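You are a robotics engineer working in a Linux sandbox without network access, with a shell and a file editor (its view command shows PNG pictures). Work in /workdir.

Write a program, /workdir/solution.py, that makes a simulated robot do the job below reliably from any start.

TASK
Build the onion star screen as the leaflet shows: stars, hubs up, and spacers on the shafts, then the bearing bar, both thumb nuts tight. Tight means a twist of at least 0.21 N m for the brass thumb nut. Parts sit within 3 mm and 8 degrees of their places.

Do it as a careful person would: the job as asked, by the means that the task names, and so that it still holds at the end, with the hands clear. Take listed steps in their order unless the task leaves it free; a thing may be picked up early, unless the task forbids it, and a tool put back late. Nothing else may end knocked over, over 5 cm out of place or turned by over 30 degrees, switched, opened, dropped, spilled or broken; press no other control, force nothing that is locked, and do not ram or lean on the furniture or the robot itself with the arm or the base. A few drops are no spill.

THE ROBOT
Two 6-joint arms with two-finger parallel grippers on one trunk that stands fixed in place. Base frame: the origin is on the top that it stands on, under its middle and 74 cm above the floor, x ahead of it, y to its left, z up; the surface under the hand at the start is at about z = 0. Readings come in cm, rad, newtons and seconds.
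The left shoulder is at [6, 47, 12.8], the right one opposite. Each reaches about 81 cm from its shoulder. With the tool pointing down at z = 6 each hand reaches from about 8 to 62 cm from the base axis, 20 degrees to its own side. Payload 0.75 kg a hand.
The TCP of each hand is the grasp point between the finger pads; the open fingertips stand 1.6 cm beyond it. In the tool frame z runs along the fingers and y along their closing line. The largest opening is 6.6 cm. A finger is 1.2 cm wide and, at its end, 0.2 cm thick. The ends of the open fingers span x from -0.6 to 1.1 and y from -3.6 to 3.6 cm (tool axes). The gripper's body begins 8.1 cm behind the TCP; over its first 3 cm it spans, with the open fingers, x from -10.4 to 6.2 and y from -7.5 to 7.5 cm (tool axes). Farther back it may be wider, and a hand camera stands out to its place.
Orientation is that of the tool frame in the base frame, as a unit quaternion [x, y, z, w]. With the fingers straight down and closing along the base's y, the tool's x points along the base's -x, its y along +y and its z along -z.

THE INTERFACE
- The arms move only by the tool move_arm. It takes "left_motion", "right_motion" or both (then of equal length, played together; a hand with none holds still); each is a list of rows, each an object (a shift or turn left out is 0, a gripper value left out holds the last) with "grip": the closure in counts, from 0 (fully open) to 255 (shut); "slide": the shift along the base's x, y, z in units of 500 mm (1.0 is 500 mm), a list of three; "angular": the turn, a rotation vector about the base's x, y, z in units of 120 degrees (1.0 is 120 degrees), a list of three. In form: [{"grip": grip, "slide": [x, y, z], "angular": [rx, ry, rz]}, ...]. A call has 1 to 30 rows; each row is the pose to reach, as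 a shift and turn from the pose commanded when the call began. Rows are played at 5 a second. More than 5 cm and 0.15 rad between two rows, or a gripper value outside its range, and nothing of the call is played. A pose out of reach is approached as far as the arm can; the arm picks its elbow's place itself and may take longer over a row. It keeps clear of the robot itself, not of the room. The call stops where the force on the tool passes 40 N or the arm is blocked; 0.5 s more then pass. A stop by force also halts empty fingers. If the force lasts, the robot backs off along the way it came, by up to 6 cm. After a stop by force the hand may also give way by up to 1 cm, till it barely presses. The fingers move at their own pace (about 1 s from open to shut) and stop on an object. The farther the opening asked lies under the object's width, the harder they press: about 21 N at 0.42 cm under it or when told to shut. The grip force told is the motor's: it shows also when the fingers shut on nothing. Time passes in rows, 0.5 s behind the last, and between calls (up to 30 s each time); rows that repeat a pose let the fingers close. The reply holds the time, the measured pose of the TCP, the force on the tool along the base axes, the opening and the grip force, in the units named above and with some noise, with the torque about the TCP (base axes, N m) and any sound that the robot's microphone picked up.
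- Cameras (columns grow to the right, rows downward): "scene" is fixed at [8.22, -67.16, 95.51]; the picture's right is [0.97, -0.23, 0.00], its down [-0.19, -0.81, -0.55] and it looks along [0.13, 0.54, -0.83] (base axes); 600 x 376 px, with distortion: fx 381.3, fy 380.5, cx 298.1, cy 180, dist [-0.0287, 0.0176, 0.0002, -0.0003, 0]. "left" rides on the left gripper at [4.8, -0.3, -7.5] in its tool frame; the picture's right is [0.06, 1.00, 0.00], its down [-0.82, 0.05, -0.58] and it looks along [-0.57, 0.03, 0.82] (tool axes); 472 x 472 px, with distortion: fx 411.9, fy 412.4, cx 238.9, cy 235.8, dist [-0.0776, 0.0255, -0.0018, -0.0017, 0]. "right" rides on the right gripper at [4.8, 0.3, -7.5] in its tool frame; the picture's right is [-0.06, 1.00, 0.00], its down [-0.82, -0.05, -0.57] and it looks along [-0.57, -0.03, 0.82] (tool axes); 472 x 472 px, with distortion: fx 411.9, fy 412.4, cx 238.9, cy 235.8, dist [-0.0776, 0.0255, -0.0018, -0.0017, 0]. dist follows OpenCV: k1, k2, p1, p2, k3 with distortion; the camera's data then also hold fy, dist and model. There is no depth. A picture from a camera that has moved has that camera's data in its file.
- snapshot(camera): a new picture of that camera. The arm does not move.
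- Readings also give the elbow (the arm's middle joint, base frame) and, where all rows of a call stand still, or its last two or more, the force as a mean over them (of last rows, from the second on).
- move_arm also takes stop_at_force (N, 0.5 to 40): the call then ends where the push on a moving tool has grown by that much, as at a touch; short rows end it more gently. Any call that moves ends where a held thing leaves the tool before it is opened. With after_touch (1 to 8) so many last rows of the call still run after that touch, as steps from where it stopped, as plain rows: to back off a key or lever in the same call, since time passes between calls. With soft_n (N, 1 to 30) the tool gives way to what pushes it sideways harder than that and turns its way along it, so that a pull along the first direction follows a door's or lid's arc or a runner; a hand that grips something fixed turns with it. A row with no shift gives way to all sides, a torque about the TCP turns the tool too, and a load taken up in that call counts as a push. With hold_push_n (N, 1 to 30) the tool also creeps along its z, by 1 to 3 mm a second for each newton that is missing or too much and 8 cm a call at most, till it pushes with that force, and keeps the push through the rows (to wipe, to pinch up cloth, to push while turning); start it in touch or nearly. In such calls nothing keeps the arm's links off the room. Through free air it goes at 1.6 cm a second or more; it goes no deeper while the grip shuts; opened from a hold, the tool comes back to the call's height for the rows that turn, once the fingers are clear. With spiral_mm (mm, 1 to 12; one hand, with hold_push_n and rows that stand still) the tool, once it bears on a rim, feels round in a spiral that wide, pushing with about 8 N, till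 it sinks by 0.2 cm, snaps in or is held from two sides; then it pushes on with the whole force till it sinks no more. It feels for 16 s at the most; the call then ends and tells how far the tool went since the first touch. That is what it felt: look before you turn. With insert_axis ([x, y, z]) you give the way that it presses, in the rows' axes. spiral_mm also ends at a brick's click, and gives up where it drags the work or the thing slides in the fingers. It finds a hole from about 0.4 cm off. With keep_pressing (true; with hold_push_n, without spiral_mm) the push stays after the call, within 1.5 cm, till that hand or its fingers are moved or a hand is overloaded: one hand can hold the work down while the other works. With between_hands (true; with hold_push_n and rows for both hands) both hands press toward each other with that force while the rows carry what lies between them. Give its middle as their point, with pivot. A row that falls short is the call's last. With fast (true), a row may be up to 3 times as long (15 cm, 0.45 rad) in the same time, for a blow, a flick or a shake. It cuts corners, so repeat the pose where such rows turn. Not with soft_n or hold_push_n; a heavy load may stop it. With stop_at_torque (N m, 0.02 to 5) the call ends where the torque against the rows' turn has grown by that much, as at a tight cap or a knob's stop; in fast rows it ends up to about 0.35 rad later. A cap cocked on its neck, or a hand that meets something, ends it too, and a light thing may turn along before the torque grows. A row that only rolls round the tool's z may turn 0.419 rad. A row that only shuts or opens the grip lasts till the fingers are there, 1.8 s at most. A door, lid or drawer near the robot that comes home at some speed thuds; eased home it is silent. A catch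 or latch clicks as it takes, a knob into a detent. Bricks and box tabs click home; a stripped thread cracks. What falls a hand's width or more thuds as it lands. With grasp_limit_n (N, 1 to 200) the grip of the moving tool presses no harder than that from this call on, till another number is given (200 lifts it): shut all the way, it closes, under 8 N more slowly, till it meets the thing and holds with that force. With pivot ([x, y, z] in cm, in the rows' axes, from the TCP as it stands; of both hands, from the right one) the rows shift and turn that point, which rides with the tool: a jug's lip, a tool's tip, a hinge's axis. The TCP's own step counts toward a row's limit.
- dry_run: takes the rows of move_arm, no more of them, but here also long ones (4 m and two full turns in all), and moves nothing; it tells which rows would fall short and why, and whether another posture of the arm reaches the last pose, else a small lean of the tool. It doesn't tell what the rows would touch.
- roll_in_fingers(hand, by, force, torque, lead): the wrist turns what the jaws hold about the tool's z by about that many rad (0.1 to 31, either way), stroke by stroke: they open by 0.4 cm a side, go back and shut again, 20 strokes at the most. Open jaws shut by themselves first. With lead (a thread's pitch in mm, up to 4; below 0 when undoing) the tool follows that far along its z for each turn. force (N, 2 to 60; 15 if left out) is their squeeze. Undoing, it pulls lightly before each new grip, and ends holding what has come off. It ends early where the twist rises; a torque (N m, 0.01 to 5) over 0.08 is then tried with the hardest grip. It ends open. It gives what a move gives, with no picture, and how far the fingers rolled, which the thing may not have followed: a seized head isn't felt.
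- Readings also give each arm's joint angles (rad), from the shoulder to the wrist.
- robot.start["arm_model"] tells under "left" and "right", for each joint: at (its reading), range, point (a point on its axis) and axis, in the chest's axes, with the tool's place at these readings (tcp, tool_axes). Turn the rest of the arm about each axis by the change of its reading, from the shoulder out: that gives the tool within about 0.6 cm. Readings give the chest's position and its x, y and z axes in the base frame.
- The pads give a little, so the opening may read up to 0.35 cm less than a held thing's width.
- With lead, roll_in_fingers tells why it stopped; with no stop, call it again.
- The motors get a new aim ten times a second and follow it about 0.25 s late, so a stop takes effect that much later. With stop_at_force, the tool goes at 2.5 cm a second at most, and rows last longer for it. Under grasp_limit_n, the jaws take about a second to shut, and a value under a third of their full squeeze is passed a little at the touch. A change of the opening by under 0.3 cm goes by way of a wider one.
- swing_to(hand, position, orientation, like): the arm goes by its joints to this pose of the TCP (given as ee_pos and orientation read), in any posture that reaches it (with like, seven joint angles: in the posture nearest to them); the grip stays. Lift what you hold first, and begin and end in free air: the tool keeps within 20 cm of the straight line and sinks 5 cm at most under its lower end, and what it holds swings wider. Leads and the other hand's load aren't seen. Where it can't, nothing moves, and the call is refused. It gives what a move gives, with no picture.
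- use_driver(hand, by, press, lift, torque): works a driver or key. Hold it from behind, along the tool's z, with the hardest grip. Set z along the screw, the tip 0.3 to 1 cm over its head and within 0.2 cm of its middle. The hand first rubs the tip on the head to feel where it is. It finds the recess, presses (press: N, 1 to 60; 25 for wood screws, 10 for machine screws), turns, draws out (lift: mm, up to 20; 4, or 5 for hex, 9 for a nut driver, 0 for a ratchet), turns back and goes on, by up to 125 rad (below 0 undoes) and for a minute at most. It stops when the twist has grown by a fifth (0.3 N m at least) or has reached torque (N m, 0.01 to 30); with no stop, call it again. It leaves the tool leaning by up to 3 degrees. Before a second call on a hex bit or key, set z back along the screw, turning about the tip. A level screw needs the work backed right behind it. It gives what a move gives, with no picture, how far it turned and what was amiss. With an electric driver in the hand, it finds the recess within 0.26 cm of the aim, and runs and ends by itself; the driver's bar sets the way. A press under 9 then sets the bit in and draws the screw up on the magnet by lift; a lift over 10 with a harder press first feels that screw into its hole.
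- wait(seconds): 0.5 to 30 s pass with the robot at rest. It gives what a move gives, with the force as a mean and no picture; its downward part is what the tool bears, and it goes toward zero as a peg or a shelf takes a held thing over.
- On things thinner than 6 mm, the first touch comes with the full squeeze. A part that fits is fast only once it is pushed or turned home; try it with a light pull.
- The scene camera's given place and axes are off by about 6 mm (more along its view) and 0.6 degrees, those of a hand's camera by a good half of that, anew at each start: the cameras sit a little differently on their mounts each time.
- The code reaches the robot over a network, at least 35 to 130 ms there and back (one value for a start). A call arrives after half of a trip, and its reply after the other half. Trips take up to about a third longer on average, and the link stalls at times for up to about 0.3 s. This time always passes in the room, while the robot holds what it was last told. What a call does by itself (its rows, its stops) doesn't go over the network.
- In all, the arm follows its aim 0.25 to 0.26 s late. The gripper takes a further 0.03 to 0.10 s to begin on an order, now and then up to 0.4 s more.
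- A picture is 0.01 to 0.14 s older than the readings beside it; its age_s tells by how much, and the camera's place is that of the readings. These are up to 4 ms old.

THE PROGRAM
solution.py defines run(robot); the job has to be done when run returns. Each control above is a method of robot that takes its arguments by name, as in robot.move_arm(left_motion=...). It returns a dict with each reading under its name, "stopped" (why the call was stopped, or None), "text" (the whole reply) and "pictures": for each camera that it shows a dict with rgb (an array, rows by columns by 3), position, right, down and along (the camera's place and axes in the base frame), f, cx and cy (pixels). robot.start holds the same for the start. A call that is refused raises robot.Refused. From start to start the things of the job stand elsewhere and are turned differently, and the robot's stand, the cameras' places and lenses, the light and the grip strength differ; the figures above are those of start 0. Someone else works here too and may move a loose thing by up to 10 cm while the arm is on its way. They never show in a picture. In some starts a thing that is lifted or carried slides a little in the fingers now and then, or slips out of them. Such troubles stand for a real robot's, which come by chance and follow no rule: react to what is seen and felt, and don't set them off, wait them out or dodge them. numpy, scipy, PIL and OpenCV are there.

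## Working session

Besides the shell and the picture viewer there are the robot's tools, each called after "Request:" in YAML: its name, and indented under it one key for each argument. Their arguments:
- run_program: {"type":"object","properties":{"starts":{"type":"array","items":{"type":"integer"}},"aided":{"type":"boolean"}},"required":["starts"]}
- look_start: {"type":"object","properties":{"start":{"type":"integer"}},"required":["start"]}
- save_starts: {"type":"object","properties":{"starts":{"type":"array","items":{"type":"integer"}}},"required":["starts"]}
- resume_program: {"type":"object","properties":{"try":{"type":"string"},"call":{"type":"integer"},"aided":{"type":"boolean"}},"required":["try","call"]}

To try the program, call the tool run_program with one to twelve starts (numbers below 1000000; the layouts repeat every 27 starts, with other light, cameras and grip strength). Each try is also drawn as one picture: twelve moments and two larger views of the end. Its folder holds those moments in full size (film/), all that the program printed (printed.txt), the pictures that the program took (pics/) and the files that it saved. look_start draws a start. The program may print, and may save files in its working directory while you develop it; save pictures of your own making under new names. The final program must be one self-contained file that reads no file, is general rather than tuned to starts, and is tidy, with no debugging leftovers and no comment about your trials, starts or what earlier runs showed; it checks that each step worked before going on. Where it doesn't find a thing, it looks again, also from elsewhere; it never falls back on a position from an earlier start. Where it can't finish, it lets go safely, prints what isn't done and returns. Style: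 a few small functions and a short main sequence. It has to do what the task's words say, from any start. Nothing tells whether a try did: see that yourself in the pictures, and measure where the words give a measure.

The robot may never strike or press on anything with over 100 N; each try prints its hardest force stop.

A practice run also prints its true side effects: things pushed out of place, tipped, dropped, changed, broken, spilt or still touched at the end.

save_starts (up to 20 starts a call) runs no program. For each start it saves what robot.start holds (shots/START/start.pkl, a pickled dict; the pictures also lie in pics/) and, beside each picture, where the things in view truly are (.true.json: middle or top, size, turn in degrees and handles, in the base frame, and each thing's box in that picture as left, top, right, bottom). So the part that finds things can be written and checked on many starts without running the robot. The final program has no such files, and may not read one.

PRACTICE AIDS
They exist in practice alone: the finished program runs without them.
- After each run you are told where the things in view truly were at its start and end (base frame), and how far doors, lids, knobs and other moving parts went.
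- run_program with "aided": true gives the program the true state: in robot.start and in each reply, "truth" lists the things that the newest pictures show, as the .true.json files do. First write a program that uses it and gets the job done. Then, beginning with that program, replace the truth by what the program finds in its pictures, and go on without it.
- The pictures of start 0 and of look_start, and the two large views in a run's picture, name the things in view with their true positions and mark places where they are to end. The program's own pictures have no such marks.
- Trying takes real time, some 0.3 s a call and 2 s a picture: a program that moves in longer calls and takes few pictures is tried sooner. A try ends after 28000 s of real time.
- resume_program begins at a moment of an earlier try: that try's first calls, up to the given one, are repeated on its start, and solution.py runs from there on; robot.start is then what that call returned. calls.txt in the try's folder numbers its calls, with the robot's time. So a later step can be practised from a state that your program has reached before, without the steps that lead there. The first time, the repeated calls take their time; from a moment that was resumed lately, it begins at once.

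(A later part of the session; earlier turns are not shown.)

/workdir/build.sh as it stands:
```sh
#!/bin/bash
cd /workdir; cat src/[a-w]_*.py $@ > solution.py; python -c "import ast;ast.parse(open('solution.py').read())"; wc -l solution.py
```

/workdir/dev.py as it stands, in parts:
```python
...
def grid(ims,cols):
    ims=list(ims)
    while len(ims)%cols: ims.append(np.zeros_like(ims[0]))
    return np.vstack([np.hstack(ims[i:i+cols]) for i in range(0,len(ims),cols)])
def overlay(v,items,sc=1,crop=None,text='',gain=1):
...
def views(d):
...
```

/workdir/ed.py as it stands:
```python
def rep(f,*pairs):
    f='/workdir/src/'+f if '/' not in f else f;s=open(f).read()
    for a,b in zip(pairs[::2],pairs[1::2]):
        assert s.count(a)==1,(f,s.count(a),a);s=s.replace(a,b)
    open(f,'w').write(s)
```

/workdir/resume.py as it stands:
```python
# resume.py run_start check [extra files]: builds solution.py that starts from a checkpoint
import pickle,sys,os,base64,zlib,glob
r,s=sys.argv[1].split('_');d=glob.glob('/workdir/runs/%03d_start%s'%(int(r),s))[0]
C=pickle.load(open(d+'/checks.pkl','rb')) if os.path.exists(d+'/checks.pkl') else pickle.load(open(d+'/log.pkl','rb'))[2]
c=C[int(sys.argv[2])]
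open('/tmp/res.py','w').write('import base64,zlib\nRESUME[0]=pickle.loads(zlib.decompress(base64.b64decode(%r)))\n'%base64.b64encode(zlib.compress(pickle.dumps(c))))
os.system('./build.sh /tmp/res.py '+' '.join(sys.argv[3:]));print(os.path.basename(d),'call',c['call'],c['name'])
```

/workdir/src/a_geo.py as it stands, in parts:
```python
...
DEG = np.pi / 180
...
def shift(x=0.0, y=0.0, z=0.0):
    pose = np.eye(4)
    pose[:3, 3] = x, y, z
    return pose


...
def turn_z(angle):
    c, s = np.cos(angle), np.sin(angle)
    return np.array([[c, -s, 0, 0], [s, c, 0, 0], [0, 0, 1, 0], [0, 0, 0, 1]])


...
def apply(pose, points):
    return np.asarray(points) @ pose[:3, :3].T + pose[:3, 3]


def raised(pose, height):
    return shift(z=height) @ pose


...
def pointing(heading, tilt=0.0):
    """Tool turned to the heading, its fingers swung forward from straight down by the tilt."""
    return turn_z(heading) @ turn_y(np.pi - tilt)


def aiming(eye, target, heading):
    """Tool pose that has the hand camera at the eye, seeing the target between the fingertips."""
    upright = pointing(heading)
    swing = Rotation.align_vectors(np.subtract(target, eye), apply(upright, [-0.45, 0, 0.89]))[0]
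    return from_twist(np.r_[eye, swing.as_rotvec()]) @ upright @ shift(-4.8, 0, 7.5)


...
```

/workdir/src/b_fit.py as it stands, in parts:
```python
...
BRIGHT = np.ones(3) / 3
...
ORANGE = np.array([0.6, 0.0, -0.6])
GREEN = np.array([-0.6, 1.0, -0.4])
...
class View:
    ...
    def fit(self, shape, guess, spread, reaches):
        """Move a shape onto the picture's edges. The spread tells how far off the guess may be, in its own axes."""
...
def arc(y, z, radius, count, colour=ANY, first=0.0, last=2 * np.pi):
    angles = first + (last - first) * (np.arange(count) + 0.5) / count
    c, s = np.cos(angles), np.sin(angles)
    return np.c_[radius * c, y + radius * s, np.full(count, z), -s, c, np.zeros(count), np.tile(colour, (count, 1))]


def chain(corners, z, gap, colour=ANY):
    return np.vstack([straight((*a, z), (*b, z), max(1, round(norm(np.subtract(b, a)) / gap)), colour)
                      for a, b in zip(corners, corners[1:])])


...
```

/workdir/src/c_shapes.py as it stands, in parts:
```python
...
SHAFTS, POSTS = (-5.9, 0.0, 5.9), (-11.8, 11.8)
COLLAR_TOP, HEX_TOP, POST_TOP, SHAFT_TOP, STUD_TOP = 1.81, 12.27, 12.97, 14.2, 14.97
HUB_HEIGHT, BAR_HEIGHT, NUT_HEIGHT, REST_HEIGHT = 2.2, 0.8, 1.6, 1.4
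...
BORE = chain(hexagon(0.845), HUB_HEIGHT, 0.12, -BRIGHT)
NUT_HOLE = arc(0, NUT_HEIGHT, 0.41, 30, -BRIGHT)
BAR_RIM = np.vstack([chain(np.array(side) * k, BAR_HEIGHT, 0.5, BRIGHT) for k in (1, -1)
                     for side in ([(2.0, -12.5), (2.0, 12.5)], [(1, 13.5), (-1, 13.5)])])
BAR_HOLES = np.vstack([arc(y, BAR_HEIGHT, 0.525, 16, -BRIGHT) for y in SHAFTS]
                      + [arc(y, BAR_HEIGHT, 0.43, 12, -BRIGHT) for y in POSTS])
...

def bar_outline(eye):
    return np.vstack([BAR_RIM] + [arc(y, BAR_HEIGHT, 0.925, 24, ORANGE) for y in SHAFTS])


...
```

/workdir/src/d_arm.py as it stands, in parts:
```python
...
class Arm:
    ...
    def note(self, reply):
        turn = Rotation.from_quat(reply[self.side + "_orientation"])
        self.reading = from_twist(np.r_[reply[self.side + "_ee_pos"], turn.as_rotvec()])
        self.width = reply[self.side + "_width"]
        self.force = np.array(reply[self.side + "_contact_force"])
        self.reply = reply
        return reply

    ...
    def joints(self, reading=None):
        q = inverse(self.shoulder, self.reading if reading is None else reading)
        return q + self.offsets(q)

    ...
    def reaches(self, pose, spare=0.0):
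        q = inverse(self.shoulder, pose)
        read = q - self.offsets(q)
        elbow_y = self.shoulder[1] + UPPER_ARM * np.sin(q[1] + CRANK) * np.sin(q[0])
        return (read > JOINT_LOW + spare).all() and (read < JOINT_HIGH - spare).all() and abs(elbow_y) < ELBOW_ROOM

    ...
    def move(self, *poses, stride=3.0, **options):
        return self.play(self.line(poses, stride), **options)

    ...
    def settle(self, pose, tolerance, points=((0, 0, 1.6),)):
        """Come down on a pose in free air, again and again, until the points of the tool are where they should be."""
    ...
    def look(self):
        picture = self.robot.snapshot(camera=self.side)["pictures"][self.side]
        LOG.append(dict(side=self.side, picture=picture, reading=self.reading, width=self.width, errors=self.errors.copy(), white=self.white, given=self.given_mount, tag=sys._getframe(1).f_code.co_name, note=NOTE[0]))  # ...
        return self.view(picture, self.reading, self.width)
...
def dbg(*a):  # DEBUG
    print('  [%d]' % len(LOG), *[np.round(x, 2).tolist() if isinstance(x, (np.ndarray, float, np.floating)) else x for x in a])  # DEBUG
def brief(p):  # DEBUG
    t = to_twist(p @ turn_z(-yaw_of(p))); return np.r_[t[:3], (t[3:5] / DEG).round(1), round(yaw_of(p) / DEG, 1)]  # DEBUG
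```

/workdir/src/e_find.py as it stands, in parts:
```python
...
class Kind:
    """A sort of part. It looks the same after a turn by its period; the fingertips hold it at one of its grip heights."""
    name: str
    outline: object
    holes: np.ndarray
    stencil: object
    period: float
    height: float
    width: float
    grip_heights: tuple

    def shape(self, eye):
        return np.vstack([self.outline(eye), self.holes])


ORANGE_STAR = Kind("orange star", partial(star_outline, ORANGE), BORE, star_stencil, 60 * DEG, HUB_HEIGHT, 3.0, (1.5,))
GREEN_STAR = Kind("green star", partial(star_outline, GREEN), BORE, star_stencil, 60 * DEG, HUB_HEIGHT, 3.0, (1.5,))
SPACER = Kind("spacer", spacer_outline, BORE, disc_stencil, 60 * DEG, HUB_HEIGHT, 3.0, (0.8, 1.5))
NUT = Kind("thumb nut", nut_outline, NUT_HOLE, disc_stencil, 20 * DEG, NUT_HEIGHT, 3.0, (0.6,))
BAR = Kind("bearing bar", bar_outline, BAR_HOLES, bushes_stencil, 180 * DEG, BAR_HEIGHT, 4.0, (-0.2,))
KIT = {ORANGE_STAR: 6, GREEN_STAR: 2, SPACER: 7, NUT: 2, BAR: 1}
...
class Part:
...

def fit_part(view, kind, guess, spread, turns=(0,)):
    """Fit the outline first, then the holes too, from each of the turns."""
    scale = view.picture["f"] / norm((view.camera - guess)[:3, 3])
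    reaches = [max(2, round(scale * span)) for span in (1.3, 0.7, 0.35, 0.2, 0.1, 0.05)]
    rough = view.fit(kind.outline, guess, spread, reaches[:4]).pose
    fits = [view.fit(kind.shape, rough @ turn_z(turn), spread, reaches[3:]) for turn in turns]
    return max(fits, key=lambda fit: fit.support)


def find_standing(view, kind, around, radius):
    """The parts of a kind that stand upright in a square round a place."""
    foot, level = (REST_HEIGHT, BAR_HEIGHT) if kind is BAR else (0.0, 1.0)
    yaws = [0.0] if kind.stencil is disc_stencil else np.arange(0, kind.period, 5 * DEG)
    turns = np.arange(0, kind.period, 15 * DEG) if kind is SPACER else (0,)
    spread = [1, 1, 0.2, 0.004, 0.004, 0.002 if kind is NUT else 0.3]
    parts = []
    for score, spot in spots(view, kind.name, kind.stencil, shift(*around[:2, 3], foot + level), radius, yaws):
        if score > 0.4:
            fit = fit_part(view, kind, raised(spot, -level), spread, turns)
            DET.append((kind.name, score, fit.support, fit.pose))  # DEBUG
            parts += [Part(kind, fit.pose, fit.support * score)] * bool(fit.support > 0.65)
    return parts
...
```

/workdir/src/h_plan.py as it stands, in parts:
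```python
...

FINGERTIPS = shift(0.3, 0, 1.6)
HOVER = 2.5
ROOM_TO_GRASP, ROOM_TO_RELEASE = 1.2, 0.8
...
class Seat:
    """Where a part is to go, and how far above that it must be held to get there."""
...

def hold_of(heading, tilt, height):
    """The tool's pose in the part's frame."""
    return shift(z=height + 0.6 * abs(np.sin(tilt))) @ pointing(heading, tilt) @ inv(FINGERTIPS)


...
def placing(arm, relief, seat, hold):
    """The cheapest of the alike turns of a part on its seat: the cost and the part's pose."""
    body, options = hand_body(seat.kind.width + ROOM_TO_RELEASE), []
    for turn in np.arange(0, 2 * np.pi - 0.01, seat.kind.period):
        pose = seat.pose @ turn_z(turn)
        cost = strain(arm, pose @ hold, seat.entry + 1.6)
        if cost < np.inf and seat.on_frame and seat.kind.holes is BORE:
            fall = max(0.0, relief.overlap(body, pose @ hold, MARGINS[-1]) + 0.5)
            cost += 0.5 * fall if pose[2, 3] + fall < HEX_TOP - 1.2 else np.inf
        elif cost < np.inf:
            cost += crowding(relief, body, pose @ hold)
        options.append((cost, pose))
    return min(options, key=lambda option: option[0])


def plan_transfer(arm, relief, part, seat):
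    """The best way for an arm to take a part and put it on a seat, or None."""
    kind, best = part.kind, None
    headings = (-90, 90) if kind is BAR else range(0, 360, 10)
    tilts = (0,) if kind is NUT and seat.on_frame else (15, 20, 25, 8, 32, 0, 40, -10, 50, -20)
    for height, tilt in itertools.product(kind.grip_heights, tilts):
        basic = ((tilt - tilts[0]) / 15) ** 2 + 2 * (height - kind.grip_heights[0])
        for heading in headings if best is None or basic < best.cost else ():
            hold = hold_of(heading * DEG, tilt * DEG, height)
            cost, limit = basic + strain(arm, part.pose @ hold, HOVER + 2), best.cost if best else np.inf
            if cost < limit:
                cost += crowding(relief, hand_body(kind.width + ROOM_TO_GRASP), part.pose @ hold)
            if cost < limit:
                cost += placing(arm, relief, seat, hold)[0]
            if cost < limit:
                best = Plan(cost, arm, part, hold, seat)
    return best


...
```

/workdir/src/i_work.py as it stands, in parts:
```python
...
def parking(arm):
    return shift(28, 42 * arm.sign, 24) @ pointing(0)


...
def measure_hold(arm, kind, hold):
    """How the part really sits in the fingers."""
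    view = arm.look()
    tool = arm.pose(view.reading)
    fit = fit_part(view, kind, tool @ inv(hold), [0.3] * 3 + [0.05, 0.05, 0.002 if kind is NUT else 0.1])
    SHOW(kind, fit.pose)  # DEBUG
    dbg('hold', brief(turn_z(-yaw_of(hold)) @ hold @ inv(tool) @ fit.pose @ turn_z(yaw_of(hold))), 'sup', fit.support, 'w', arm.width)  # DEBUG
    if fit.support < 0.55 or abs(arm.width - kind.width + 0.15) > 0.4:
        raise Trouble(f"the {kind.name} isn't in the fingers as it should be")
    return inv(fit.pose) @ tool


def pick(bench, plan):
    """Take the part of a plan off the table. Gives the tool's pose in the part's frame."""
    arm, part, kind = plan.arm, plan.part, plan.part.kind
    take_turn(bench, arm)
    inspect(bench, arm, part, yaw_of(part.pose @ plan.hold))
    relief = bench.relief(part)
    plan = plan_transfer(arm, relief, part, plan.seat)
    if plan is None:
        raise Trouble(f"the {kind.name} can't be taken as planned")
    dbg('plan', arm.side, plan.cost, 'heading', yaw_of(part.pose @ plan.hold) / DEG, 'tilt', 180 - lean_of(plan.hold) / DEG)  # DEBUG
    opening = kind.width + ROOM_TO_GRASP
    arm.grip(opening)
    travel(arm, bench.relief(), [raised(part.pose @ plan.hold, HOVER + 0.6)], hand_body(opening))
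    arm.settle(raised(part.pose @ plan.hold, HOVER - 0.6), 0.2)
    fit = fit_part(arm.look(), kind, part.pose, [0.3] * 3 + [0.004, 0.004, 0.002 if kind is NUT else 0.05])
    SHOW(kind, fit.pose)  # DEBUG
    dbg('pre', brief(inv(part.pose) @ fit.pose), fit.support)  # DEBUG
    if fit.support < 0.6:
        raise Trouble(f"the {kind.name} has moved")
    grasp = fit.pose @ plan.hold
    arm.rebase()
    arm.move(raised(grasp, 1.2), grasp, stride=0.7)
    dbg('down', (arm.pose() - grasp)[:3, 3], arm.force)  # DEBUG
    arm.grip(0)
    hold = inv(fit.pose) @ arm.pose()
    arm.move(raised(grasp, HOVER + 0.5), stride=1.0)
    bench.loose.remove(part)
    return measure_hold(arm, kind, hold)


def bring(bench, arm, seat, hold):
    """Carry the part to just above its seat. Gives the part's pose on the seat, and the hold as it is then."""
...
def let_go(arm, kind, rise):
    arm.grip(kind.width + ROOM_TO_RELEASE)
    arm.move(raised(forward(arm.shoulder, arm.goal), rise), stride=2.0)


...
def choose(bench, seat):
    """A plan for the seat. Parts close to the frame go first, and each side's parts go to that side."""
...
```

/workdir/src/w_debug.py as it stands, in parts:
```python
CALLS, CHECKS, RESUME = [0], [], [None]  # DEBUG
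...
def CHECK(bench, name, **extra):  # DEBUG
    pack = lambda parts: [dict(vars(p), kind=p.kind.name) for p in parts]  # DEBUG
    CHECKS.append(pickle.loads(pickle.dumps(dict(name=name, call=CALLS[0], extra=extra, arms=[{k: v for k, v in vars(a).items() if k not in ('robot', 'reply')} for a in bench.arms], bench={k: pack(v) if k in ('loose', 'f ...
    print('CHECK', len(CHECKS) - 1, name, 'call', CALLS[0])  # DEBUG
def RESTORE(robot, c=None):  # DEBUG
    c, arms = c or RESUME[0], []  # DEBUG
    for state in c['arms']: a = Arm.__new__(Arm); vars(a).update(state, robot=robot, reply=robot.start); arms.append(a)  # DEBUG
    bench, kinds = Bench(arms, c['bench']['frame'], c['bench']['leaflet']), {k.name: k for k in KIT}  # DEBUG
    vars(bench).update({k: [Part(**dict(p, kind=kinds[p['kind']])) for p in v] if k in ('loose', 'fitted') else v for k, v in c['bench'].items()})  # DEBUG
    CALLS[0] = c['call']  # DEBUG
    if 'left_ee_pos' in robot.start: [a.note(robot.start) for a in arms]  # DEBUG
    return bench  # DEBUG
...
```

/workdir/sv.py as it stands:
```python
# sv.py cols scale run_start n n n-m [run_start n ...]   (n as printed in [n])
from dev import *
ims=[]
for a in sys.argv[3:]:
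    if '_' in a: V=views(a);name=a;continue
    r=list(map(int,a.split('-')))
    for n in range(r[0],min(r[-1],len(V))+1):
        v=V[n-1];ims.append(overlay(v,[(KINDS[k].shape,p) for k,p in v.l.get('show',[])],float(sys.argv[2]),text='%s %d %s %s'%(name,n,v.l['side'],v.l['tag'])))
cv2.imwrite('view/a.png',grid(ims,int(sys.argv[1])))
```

View /workdir/view/a.png

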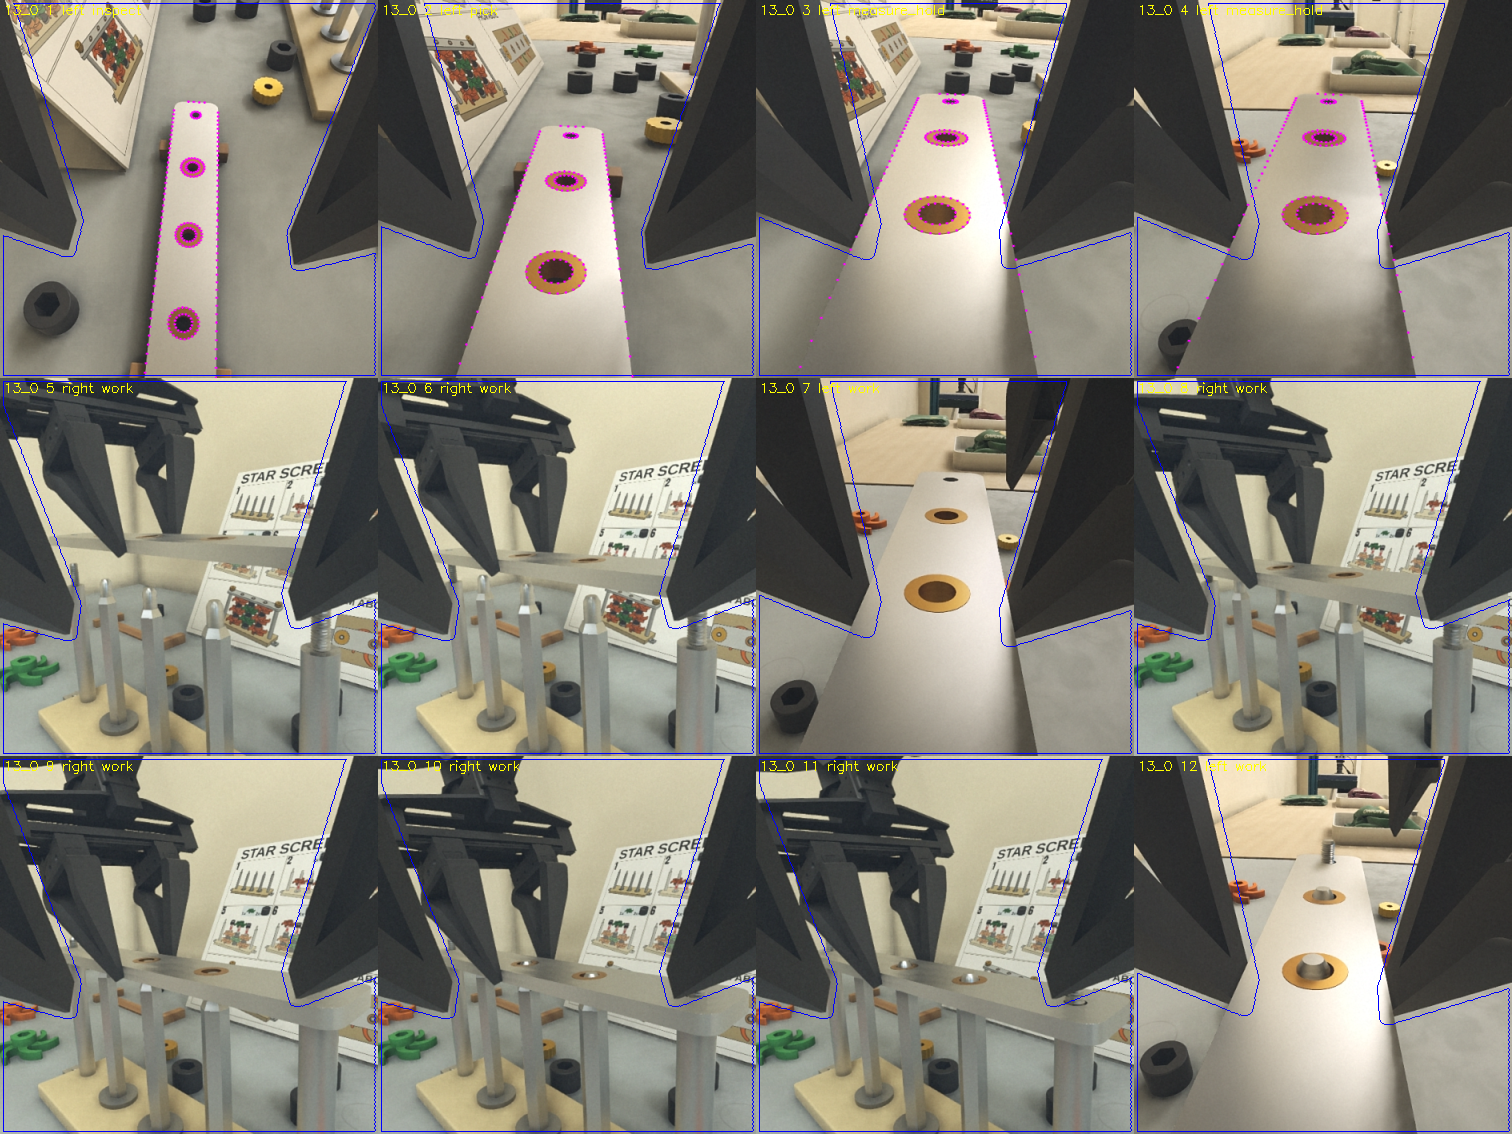

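```bash
cd /workdir && python - <<'E'
from ed import rep
rep('h_plan.py',"""def hold_of(heading, tilt, height):
    \"\"\"The tool's pose in the part's frame.\"\"\"
    return shift(z=height + 0.6 * abs(np.sin(tilt))) @ pointing(heading, tilt) @ inv(FINGERTIPS)""",
"""def hold_of(kind, heading, tilt, height):
    \"\"\"The tool's pose in the part's frame. A nut is held on the axis of the wrist's roll.\"\"\"
    tips = shift(0.0 if kind is NUT else 0.3, 0, 1.6)
    return shift(z=height + 0.6 * abs(np.sin(tilt))) @ pointing(heading, tilt) @ inv(tips)""",
"FINGERTIPS = shift(0.3, 0, 1.6)\n","","hold_of(heading * DEG","hold_of(kind, heading * DEG")
rep('e_find.py',"NUT_HEIGHT, 3.0, (0.6,))","NUT_HEIGHT, 3.0, (0.4,))")
E
cat > src/x_nut1.py <<'E'
def work(robot):
    bench = RESTORE(robot)
    left, right = bench.arms
    arm = left
    pose, hold = RESUME[0]['extra'].values()
    def at(height, x=0, y=0, turn=0):
        return raised(pose, height - pose[2, 3]) @ shift(x, y) @ turn_z(turn) @ hold
    ends = apply(inv(hold), [(0, y, 0) for y in POSTS])
    def tell(tag):
        dbg(tag, apply(inv(pose) @ arm.pose(), ends) - [(0, y, -POST_TOP) for y in POSTS], arm.force)
    right.move(parking(right))
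    arm.settle(at(STUD_TOP + 0.4), 0.1, ends)
    arm.move(at(12.8), stride=0.3); tell('down')
    let_go(arm, BAR, 4)
    bench.fitted.append(Part(BAR, pose))
    seat = Seat(NUT, bench.frame @ shift(0, POSTS[0], POST_TOP + BAR_HEIGHT), 2.0)
    plan = choose(bench, seat)
    arm = plan.arm
    hold = pick(bench, plan)
    pose, hold = bring(bench, arm, seat, hold)
    left.move(aiming((21, 1, 21), (32, -18, 15), -45 * DEG))
    left.look()
    CHECK(bench, 'nut above', pose=pose, hold=hold)
    def tell(tag):
        dbg(tag, brief(inv(pose) @ arm.pose() @ inv(hold)), arm.force, arm.width, arm.reply['stopped'], arm.reply['time'])
    dbg('nut in tool', inv(hold)[:3, 3], inv(hold)[:3, 2], arm.joints())
    arm.settle(at(STUD_TOP + 0.4), 0.1, [inv(hold)[:3, 3]])
    for h in (14.8, 14.2):
        arm.move(at(h), stride=0.3); left.look(); tell(h)
    arm.look()
    CHECK(bench, 'nut on', pose=pose, hold=hold)
    for by in (6, 20, 31, 31):
        arm.note(robot.roll_in_fingers(hand=arm.side, by=by, lead=1.25, torque=0.3)); left.look(); arm.look()
        tell(by); print(arm.reply['text'][:400], arm.joints())
E
python resume.py 13_0 0 src/x_nut1.py
```

```text
1178 solution.py
013_start0 call 79 above
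```

Request:
resume_program:
  try: "013_start0"
  call: 79

```text
start 0: the program ran to its end; ended at 166 s after 21 calls; force stops 0; side effects: star nut1 is still touched; picture: runs/014_start0/film.png
truly, at the start (base frame, cm): cleaning star middle [13.8, 24.6, 1.1], turned 81.0 degrees; hex spacer middle [38.9, -20.4, 1.1], turned 113.0 degrees; cleaning star middle [9.7, -13.1, 1.1], turned 162.0 degrees; hex spacer middle [23.1, -5.9, 1.1], turned 88.0 degrees; cleaning star middle [30.4, 19.3, 1.1], turned -176.0 degrees; hex spacer middle [42.6, -12.5, 1.1], turned -20.0 degrees; cleaning star middle [47.2, -47.1, 1.1], turned -90.0 degrees; hex spacer middle [48.2, -11.1, 1.1], turned -115.0 degrees; cleaning star middle [14.0, 4.1, 1.1], turned 159.0 degrees; hex spacer middle [57.5, 27.0, 1.1], turned -88.0 degrees; cleaning star middle [35.0, -45.3, 1.1], turned -33.0 degrees; hex spacer middle [47.2, -29.2, 1.1], turned 58.0 degrees; cleaning star middle [27.0, -28.5, 1.1], turned 58.0 degrees; hex spacer middle [39.3, -1.6, 1.1], turned -29.0 degrees; cleaning star middle [32.9, 34.0, 1.1], turned 151.0 degrees; bearing bar middle [48.8, 21.7, 1.8], turned -90.0 degrees
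truly, at the end (base frame, cm): cleaning star middle [13.8, 24.6, 1.1], turned 81.0 degrees; hex spacer middle [38.9, -20.4, 1.1], turned 113.0 degrees; cleaning star middle [9.7, -13.1, 1.1], turned 162.0 degrees; hex spacer middle [23.1, -5.9, 1.1], turned 88.0 degrees; cleaning star middle [30.4, 19.3, 1.1], turned -176.0 degrees; hex spacer middle [42.6, -12.5, 1.1], turned -20.0 degrees; cleaning star middle [47.2, -47.1, 1.1], turned -90.0 degrees; hex spacer middle [48.2, -11.1, 1.1], turned -115.0 degrees; cleaning star middle [14.0, 4.1, 1.1], turned 159.0 degrees; hex spacer middle [57.5, 27.0, 1.1], turned -88.0 degrees; cleaning star middle [35.0, -45.3, 1.1], turned -33.0 degrees; hex spacer middle [47.2, -29.2, 1.1], turned 58.0 degrees; cleaning star middle [27.0, -28.5, 1.1], turned 58.0 degrees; hex spacer middle [39.3, -1.6, 1.1], turned -29.0 degrees; cleaning star middle [32.9, 34.0, 1.1], turned 151.0 degrees; bearing bar middle [32.5, -6.0, 13.4], turned -90.0 degrees
  [0] settle 3 [[-0.01, 0.04, 0.18], [-0.04, 0.04, 0.16]]
  [0] down [[0.02, -0.01, 13.71], [0.02, -0.02, 13.33]] [4.2, -6.2, 10.7]
  [1] inspect [23.98, -41.41, 0.04, 0.0, -0.0, 0.0] moved [0.15, -0.06, 0.36] 0.86
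  [1] plan right 0.51 heading 10.0 tilt 0.0
  [1] settle 2 [[0.05, -0.16, -0.09]]
  [2] pre [-0.07, -0.03, 0.13, 0.0, -0.0, 0.0] 0.7
  [2] down [-0.08, 0.13, 0.06] [1.0, 0.6, 4.6]
  [3] hold [0.12, 0.17, -0.09, 0.6, 1.0, -0.0] sup 0.57 w 2.82
  [4] hold [0.03, -0.01, -0.08, -1.6, 0.8, 0.0] sup 0.46 w 2.82
Traceback (most recent call last):
  File "solution.py", line 1138, in run
    work(Counting(robot))  # DEBUG
    ~~~~^^^^^^^^^^^^^^^^^
  File "solution.py", line 1164, in work
    pose, hold = bring(bench, arm, seat, hold)
                 ~~~~~^^^^^^^^^^^^^^^^^^^^^^^^
  File "solution.py", line 1028, in bring
    return pose, measure_hold(arm, seat.kind, hold)
                 ~~~~~~~~~~~~^^^^^^^^^^^^^^^^^^^^^^
  File "solution.py", line 987, in measure_hold
    raise Trouble(f"the {kind.name} isn't in the fingers as it should be")
<run_path>.Trouble: the thumb nut isn't in the fingers as it should be
```

```bash
cd /workdir && python - <<'E'
from dev import *
V=views('14_0');ims=[]
for sh in (0,1):
  for i in range(4):
    v=V[i];k,p=v.l['show'][0];ims.append(overlay(v,[((lambda e:NUT.shape(e)[:1]) if not sh else NUT.shape,p)],2,200,str(i+1)))
cv2.imwrite('view/a.png',grid(ims,4))
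E
```

```text
(no output)
```

View /workdir/view/a.png

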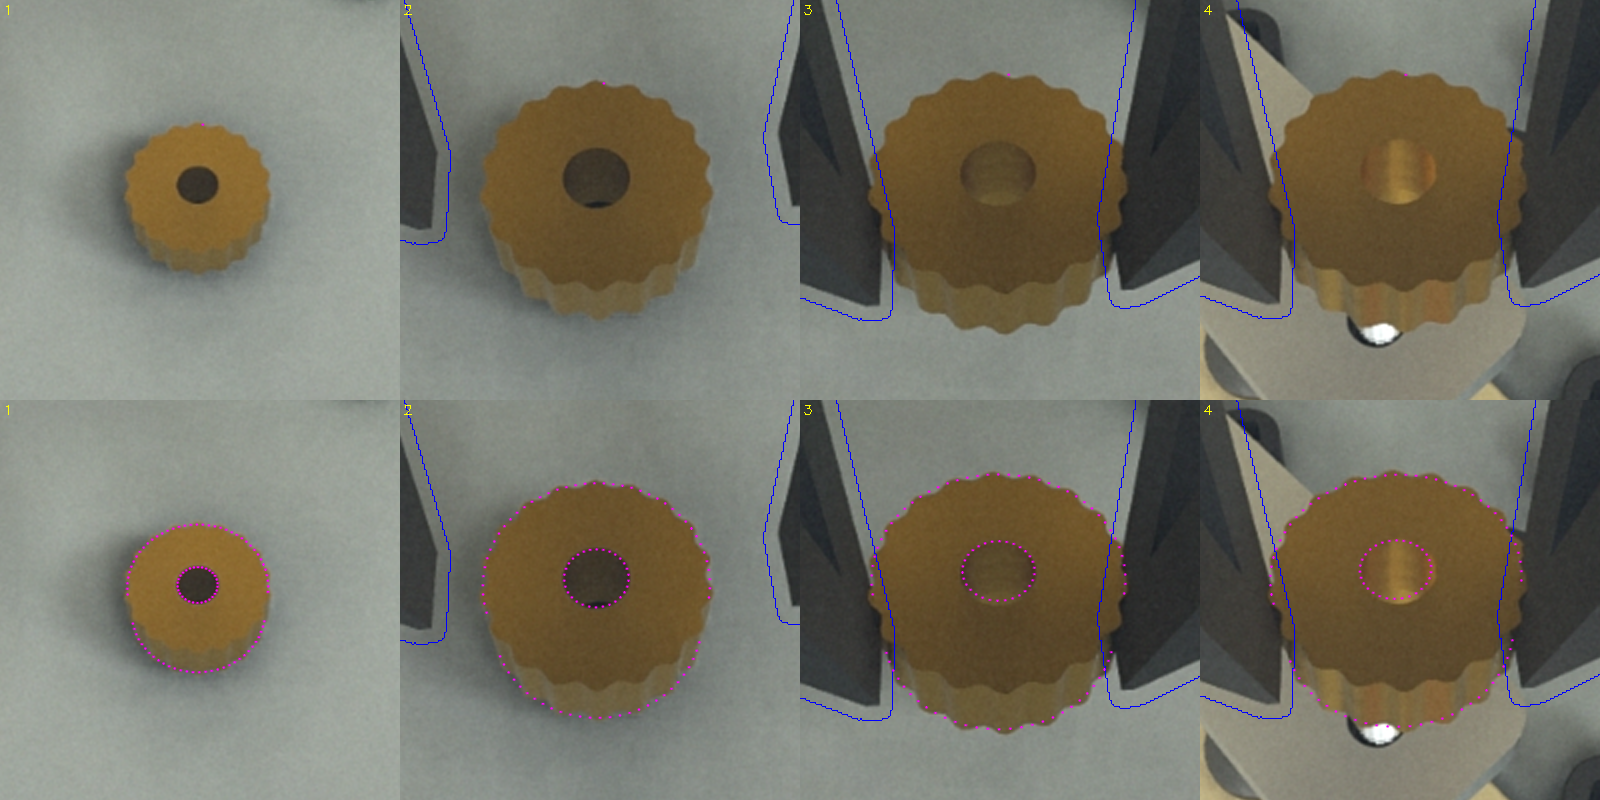

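```bash
cd /workdir && export OMP_NUM_THREADS=1; cat > t3.py <<'E'
from dev import *
V=views('14_0');vs=[V[i] for i in range(4)]
def mk(r,a,foot,rh,a2=0):
    ang=np.linspace(0,2*np.pi,18*6+1);R=r+a*np.cos(18*ang)+a2*np.cos(36*ang)
    rim=chain(np.c_[R*np.cos(ang),R*np.sin(ang)],1.6,1)
    hole=arc(0,1.6,rh,30)
    def shape(eye):
        d=rim[:,:2]@eye[:2]/norm(eye[:2])/1.45
        low=rim[d>1.45/norm(eye[:2])+.3].copy();low[:,2]=foot
        return np.vstack([rim,low,hole])
    return shape
sp=[.3,.3,.3,.02,.02,.2]
P=[]
sh=mk(1.45,.05,.48,.42)
for v in vs:
    p=v.l['show'][0][1]
    fs=[v.fit(sh,p@turn_z(t*DEG),sp,(5,3,2)) for t in (0,5,10,15)];f=max(fs,key=lambda f:f.support);P.append(f.pose);print([round(f.support,2) for f in fs],brief(f.pose))
x=np.array([1.45,.05,.48,.42,0])
def score(x): return np.mean([v.fit(mk(*x),p,sp,(3,2)).support for v,p in zip(vs,P)])
for it in range(2):
  for i,st in ((1,.008),(2,.03),(3,.008),(4,.006),(0,.01)):
    c=[x+np.eye(5)[i]*st*k for k in range(-3,4)];s=[score(y) for y in c];print(i,np.round(s,3))
    if i: x=c[np.argmax(s)]
print(x)
cv2.imwrite('view/a.png',grid([overlay(v,[(mk(*x),v.fit(mk(*x),p,sp,(3,2)).pose)],2,200) for v,p in zip(vs,P)],4))
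E
python t3.py
```

```text
[np.float64(0.94), np.float64(0.94), np.float64(0.94), np.float64(0.93)] [ 23.989 -41.403   0.014   0.     -0.2     7.1  ]
[np.float64(0.97), np.float64(0.97), np.float64(0.97), np.float64(0.85)] [ 23.966 -41.423   0.059   0.2    -0.1     7.2  ]
[np.float64(0.54), np.float64(0.94), np.float64(0.94), np.float64(0.94)] [ 24.219 -41.162   3.225   0.1    -0.8    10.3  ]
[np.float64(0.32), np.float64(0.9), np.float64(0.91), np.float64(0.91)] [ 32.607 -17.837  16.162  -0.3    -0.8    51.   ]
1 [0.863 0.905 0.934 0.941 0.929 0.895 0.849]
2 [0.913 0.925 0.936 0.941 0.944 0.939 0.931]
3 [0.877 0.901 0.924 0.944 0.953 0.951 0.934]
4 [0.937 0.946 0.951 0.953 0.952 0.944 0.932]
0 [0.948 0.952 0.953 0.953 0.95  0.947 0.941]
1 [0.877 0.921 0.946 0.953 0.939 0.906 0.859]
2 [0.936 0.946 0.952 0.953 0.948 0.939 0.92 ]
3 [0.901 0.924 0.944 0.953 0.951 0.934 0.91 ]
4 [0.937 0.946 0.951 0.953 0.952 0.944 0.932]
0 [0.948 0.952 0.953 0.953 0.95  0.947 0.941]
[1.45  0.05  0.51  0.428 0.   ]
```

View /workdir/view/a.png

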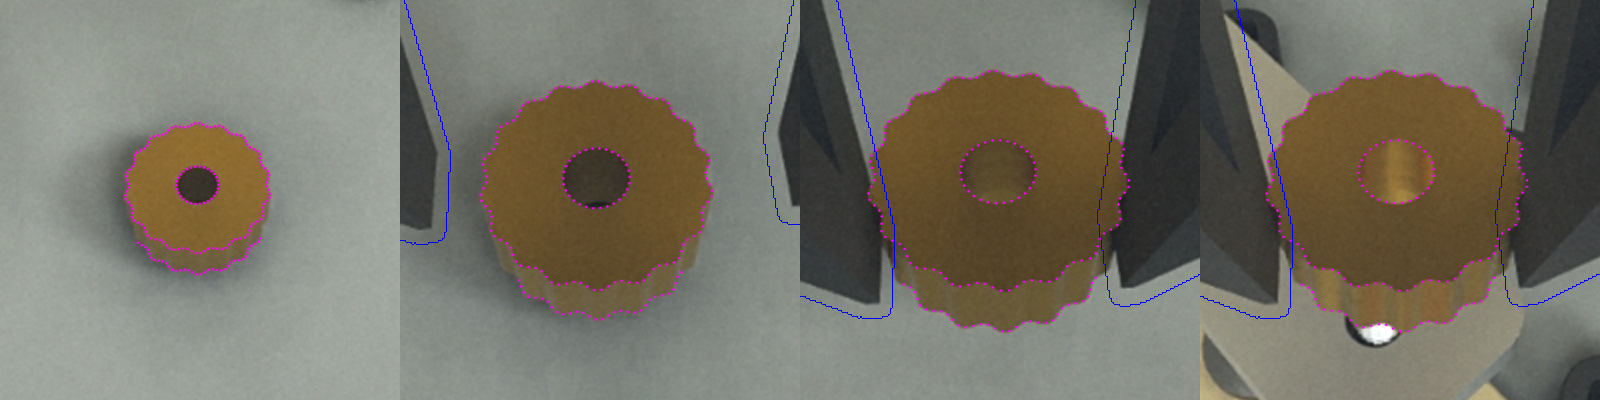

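```bash
cd /workdir && python - <<'E'
from ed import rep
rep('c_shapes.py',"NUT_HOLE = arc(0, NUT_HEIGHT, 0.41, 30, -BRIGHT)\n",
"""NUT_KNURL = chain([(1.45 + 0.05 * np.cos(18 * angle)) * turn_z(angle)[:2, 0]
                   for angle in np.linspace(0, 2 * np.pi, 109)], NUT_HEIGHT, 1)
""",
"""def bar_outline(eye):
""","""def nut_shape(eye):
    near = NUT_KNURL[NUT_KNURL[:, :2] @ eye[:2] > 2.1 + 0.45 * norm(eye[:2])]
    near[:, 2] = 0.5
    return np.vstack([NUT_KNURL, near, arc(0, NUT_HEIGHT, 0.428, 30)])


def with_holes(outline, holes):
    return outline, lambda eye: np.vstack([outline(eye), holes])


def bar_outline(eye):
""")
rep('e_find.py',"    holes: np.ndarray\n","    shape: object\n",
"""    grip_heights: tuple

    def shape(self, eye):
        return np.vstack([self.outline(eye), self.holes])
""","""    grip_heights: tuple
""",
"partial(star_outline, ORANGE), BORE,","*with_holes(partial(star_outline, ORANGE), BORE),",
"partial(star_outline, GREEN), BORE,","*with_holes(partial(star_outline, GREEN), BORE),",
"spacer_outline, BORE,","*with_holes(spacer_outline, BORE),","nut_outline, NUT_HOLE,","nut_outline, nut_shape,","bar_outline, BAR_HOLES,","*with_holes(bar_outline, BAR_HOLES),",
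"""def fit_part(view, kind, guess, spread, turns=(0,)):
    \"\"\"Fit the outline first, then the holes too, from each of the turns.\"\"\"""","""def fit_part(view, kind, guess, spread):
    \"\"\"Fit the outline first, then the whole shape. A round outline leaves the turn open, so several are tried.\"\"\"
    is_round = kind.stencil is disc_stencil
    turns = kind.period * np.array([0, 0.25, -0.25, 0.5] if is_round else [0])""",
"view.fit(kind.outline, guess, spread, reaches[:4])","view.fit(kind.outline, guess, spread[:5] + [0.002] if is_round else spread, reaches[:4])",
"""    turns = np.arange(0, kind.period, 15 * DEG) if kind is SPACER else (0,)
    spread = [1, 1, 0.2, 0.004, 0.004, 0.002 if kind is NUT else 0.3]
""","",
"raised(spot, -level), spread, turns)","raised(spot, -level), [1, 1, 0.2, 0.004, 0.004, 0.3])")
rep('h_plan.py',"seat.kind.holes is BORE","seat.kind.height == HUB_HEIGHT")
rep('i_work.py',"0.002 if kind is NUT else 0.1]","0.1]","0.002 if kind is NUT else 0.05]","0.05]")
E
python resume.py 13_0 0 src/x_nut1.py
```

```text
1186 solution.py
013_start0 call 79 above
```

Request:
resume_program:
  try: "013_start0"
  call: 79

```text
start 0: the program ran to its end; ended at 454 s after 43 calls; force stops 0; side effects: star bar is still touched; star nut1 is still touched; picture: runs/015_start0/film.png
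truly, at the start (base frame, cm): cleaning star middle [13.8, 24.6, 1.1], turned 81.0 degrees; hex spacer middle [38.9, -20.4, 1.1], turned 113.0 degrees; cleaning star middle [9.7, -13.1, 1.1], turned 162.0 degrees; hex spacer middle [23.1, -5.9, 1.1], turned 88.0 degrees; cleaning star middle [30.4, 19.3, 1.1], turned -176.0 degrees; hex spacer middle [42.6, -12.5, 1.1], turned -20.0 degrees; cleaning star middle [47.2, -47.1, 1.1], turned -90.0 degrees; hex spacer middle [48.2, -11.1, 1.1], turned -115.0 degrees; cleaning star middle [14.0, 4.1, 1.1], turned 159.0 degrees; hex spacer middle [57.5, 27.0, 1.1], turned -88.0 degrees; cleaning star middle [35.0, -45.3, 1.1], turned -33.0 degrees; hex spacer middle [47.2, -29.2, 1.1], turned 58.0 degrees; cleaning star middle [27.0, -28.5, 1.1], turned 58.0 degrees; hex spacer middle [39.3, -1.6, 1.1], turned -29.0 degrees; cleaning star middle [32.9, 34.0, 1.1], turned 151.0 degrees; bearing bar middle [48.8, 21.7, 1.8], turned -90.0 degrees
truly, at the end (base frame, cm): cleaning star middle [13.8, 24.6, 1.1], turned 81.0 degrees; hex spacer middle [38.9, -20.4, 1.1], turned 113.0 degrees; cleaning star middle [9.7, -13.1, 1.1], turned 162.0 degrees; hex spacer middle [23.1, -5.9, 1.1], turned 88.0 degrees; cleaning star middle [30.4, 19.3, 1.1], turned -176.0 degrees; hex spacer middle [42.6, -12.5, 1.1], turned -20.0 degrees; cleaning star middle [47.2, -47.1, 1.1], turned -90.0 degrees; hex spacer middle [48.2, -11.1, 1.1], turned -115.0 degrees; cleaning star middle [14.0, 4.1, 1.1], turned 159.0 degrees; hex spacer middle [57.5, 27.0, 1.1], turned -88.0 degrees; cleaning star middle [35.0, -45.3, 1.1], turned -33.0 degrees; hex spacer middle [47.2, -29.2, 1.1], turned 58.0 degrees; cleaning star middle [27.0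, -28.5, 1.1], turned 58.0 degrees; cleaning star middle [32.9, 34.0, 1.1], turned 151.0 degrees; bearing bar middle [32.5, -6.0, 13.4], turned -90.0 degrees; brass thumb nut middle [32.5, -17.8, 14.6], turned -99.0 degrees
1.86] [-0.0, 0.0, -1.0] [0.83, 0.14, 1.56, 0.0, 1.46, -0.04]
  [5] settle 1 [[0.01, -0.07, -0.05]]
  [6] 14.8 [-0.09, 0.0, 1.08, -0.3, 0.2, -0.3] [0.3, -1.5, 3.3] 2.91 None 176.8
  [7] 14.2 [-0.03, 0.03, 0.78, -0.2, 0.1, -0.4] [0.6, 1.6, 13.0] 2.91 None 178.1
CHECK 1 nut on call 110
  [10] 6 [0.03, 0.1, 0.66, 0.7, 0.6, -149.2] [0.8, 0.7, 1.3] 6.59 None 231.1
time: 231.1
left_ee_pos: [24.8, -7.9, 19.8]
left_orientation: [0.451, 0.786, -0.242, 0.346]
left_contact_force: [0.3, -0.6, 0.2]
left_mean force: [-0.08, 0.53, 0.18]
left_moment: [0.0, 0.0, 0.02]
left_width: 6.59
left_grasp_force: 0.0
left_joint angles: [1.279, 0.272, 0.0, 1.55, -0.253, 0.468, 0.414]
left_elbow: [10.01, 33.82, 40.1]
right_ee_pos: [32.88, -17.79, 16.44]
right_orientation: [0.768, 0 [0.83336144 0.14478545 1.6058029  0.01187781 1.40101079 2.56046434]
  [12] 20 [-0.07, 0.07, 0.46, 0.5, 0.7, -155.9] [0.9, -0.4, -0.2] 4.32 None 295.7
time: 295.7
left_ee_pos: [24.8, -7.91, 19.75]
left_orientation: [0.451, 0.786, -0.242, 0.345]
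left_contact_force: [-0.2, 0.3, 0.4]
left_mean force: [-0.05, 0.18, -0.02]
left_moment: [-0.01, 0.01, 0.04]
left_width: 6.59
left_grasp_force: 0.1
left_joint angles: [1.279, 0.274, 0.0, 1.55, -0.253, 0.468, 0.412]
left_elbow: [10.01, 33.82, 40.1]
right_ee_pos: [32.83, -17.87, 16.24]
right_orientation: [0. [0.83478584 0.14439749 1.61325032 0.00821637 1.39629874 2.67989337]
  [14] 31 [-0.1, -0.07, 0.24, 1.2, 1.1, -147.6] [4.2, 4.8, 1.6] 6.56 None 372.1
time: 372.1
left_ee_pos: [24.8, -7.91, 19.74]
left_orientation: [0.451, 0.787, -0.241, 0.346]
left_contact_force: [0.2, 0.0, -1.3]
left_mean force: [0.19, -0.02, -0.08]
left_moment: [-0.02, 0.01, 0.03]
left_width: 6.59
left_grasp_force: 0.1
left_joint angles: [1.279, 0.274, 0.0, 1.55, -0.253, 0.468, 0.412]
left_elbow: [10.0, 33.7, 40.1]
right_ee_pos: [32.91, -18.01, 16.0]
right_orientation: [0.759 [0.82455587 0.14779895 1.61638552 0.02102616 1.39481722 2.52213278]
  [16] 31 [0.59, -0.07, -0.4, 1.7, -0.2, -174.4] [5.1, 5.8, 2.3] 3.52 the grip shut on nothing 453.9
time: 453.9
left_ee_pos: [24.8, -7.91, 19.74]
left_orientation: [0.451, 0.787, -0.241, 0.346]
left_contact_force: [-0.2, 0.9, -0.6]
left_mean force: [-0.09, 0.04, -0.06]
left_moment: [0.01, 0.02, 0.0]
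left_width: 6.59
left_grasp_force: 0.1
left_joint angles: [1.279, 0.274, 0.0, 1.55, -0.253, 0.468, 0.412]
left_elbow: [10.0, 33.7, 40.1]
right_ee_pos: [33.41, -17.62, 15.35]
right_orientation: [0.889 [0.81777408 0.1576549  1.62474308 0.028639   1.35375916 2.98223394]
```

```bash
cd /workdir; head -14 runs/015_start0/printed.txt; python sv.py 4 0.8 15_0 5-16
```

```text
  [0] settle 5 [[0.02, 0.07, -0.11], [-0.01, 0.07, -0.14]]
  [0] down [[0.02, -0.03, 13.76], [0.08, -0.04, 13.28]] [3.3, -5.3, 12.0]
  [1] inspect [23.97, -41.41, 0.02, -0.0, 0.0, 7.1] moved [0.15, -0.07, 0.34] 0.87
  [1] plan right 0.5 heading 17.14 tilt 0.0
  [1] settle 2 [[0.06, 0.01, 0.1]]
  [2] pre [0.02, -0.02, 0.04, 0.0, 0.0, -0.1] 0.98
  [2] down [-0.09, 0.05, -0.1] [1.0, 0.9, 4.5]
  [3] hold [-0.02, 0.04, -0.01, -0.2, -0.1, 0.1] sup 0.98 w 2.91
  [4] hold [-0.01, -0.0, 0.01, -0.1, 0.0, 0.0] sup 0.95 w 2.91
CHECK 0 nut above call 104
  [5] nut in tool [-0.05, -0.02, 1.86] [-0.0, 0.0, -1.0] [0.83, 0.14, 1.56, 0.0, 1.46, -0.04]
  [5] settle 1 [[0.01, -0.07, -0.05]]
  [6] 14.8 [-0.09, 0.0, 1.08, -0.3, 0.2, -0.3] [0.3, -1.5, 3.3] 2.91 None 176.8
  [7] 14.2 [-0.03, 0.03, 0.78, -0.2, 0.1, -0.4] [0.6, 1.6, 13.0] 2.91 None 178.1
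```

View /workdir/view/a.png

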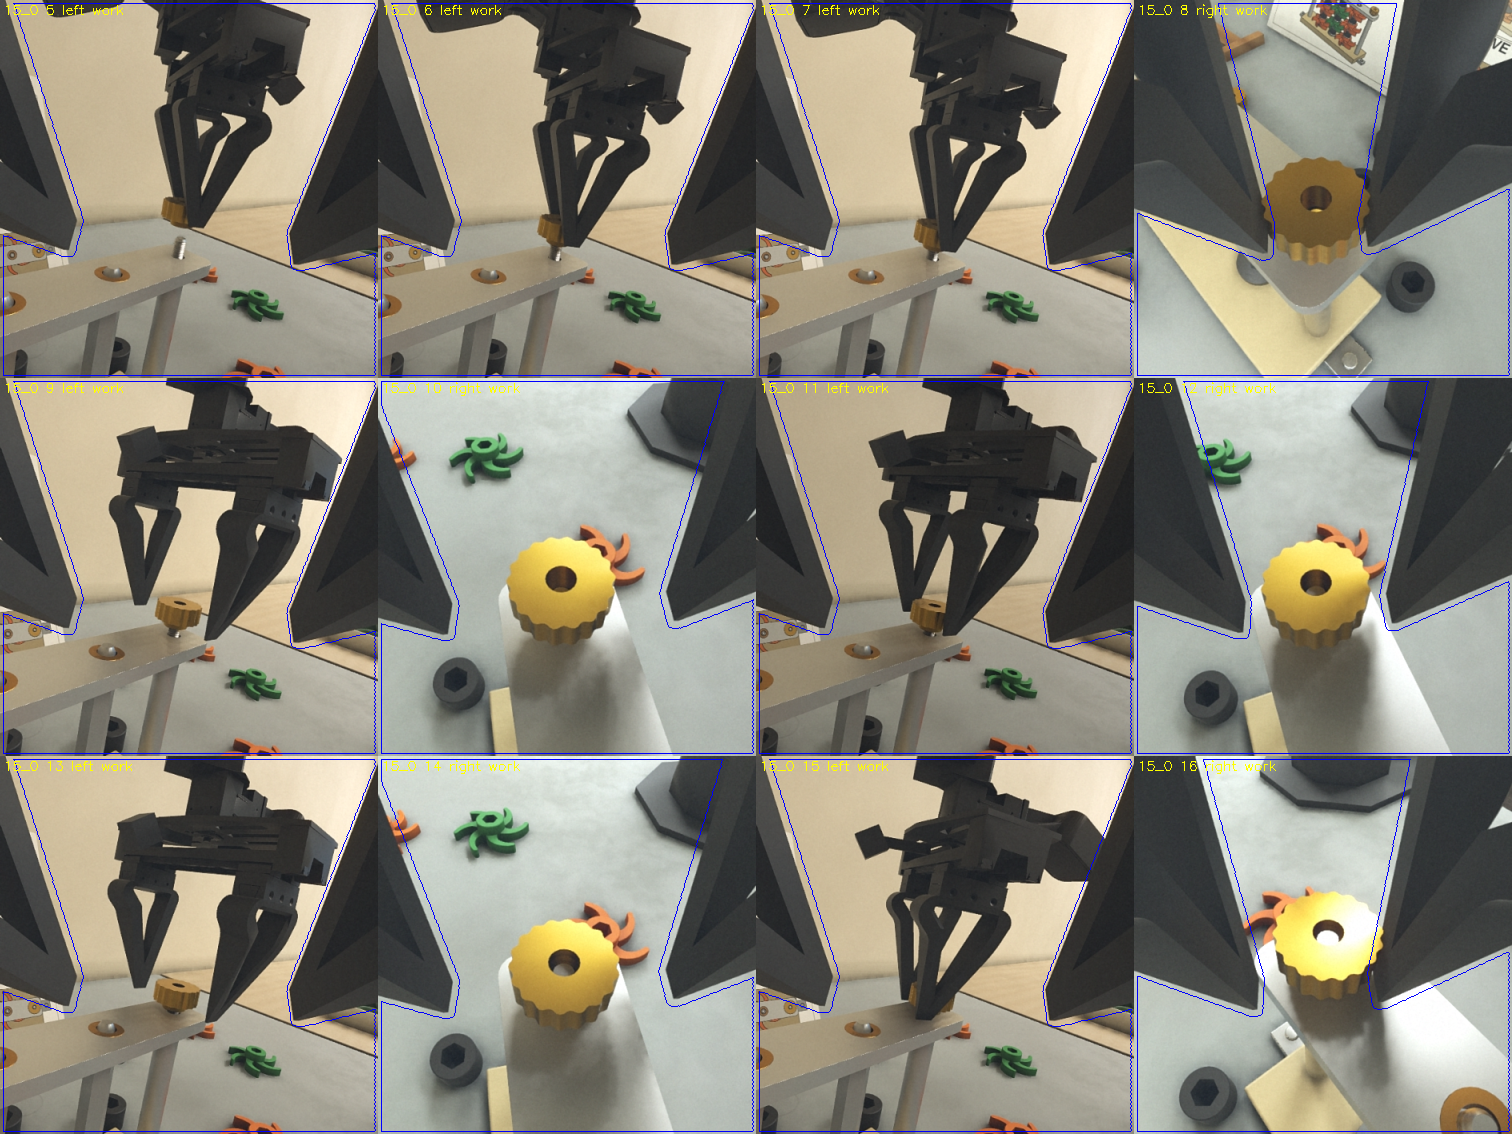

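```bash
cd /workdir && export OMP_NUM_THREADS=1; python - <<'E'
from dev import *
V=views('15_0');S=shift(32.32,-5.92)@turn_z(.38*DEG)@shift(0,-11.8,13.77)
for n,z in ((8,.78),(10,.66),(12,.46),(14,.2),(16,0)):
    f=fit_part(V[n-1],NUT,raised(S,z),[.1,.1,.5,.01,.01,.3]);print(n,brief(inv(S)@f.pose),f.support)
E
tail -14 runs/015_start0/calls.txt
```

```text
8 [-0.049  0.002  0.783 -0.3    0.1   -0.4  ] 0.9785581703492272
10 [-0.045  0.179  0.674 -0.3    0.5   10.2  ] 0.9282561902508689
12 [-0.028  0.176  0.442 -0.3    0.4   10.   ] 0.9216152570430924
14 [-0.053  0.19   0.301 -0.4    0.4   14.6  ] 0.9334709334572113
16 [ 0.01   0.161  0.099 -0.3    0.6    4.4  ] 0.9115483231637946
109 178.2 s snapshot
110 178.3 s snapshot
111 231.1 s roll_in_fingers
112 231.2 s snapshot
113 231.3 s snapshot
114 295.7 s roll_in_fingers
115 295.8 s snapshot
116 295.9 s snapshot
117 372.1 s roll_in_fingers
118 372.2 s snapshot
119 372.3 s snapshot
120 453.9 s roll_in_fingers
121 454.0 s snapshot
122 454.1 s snapshot
```

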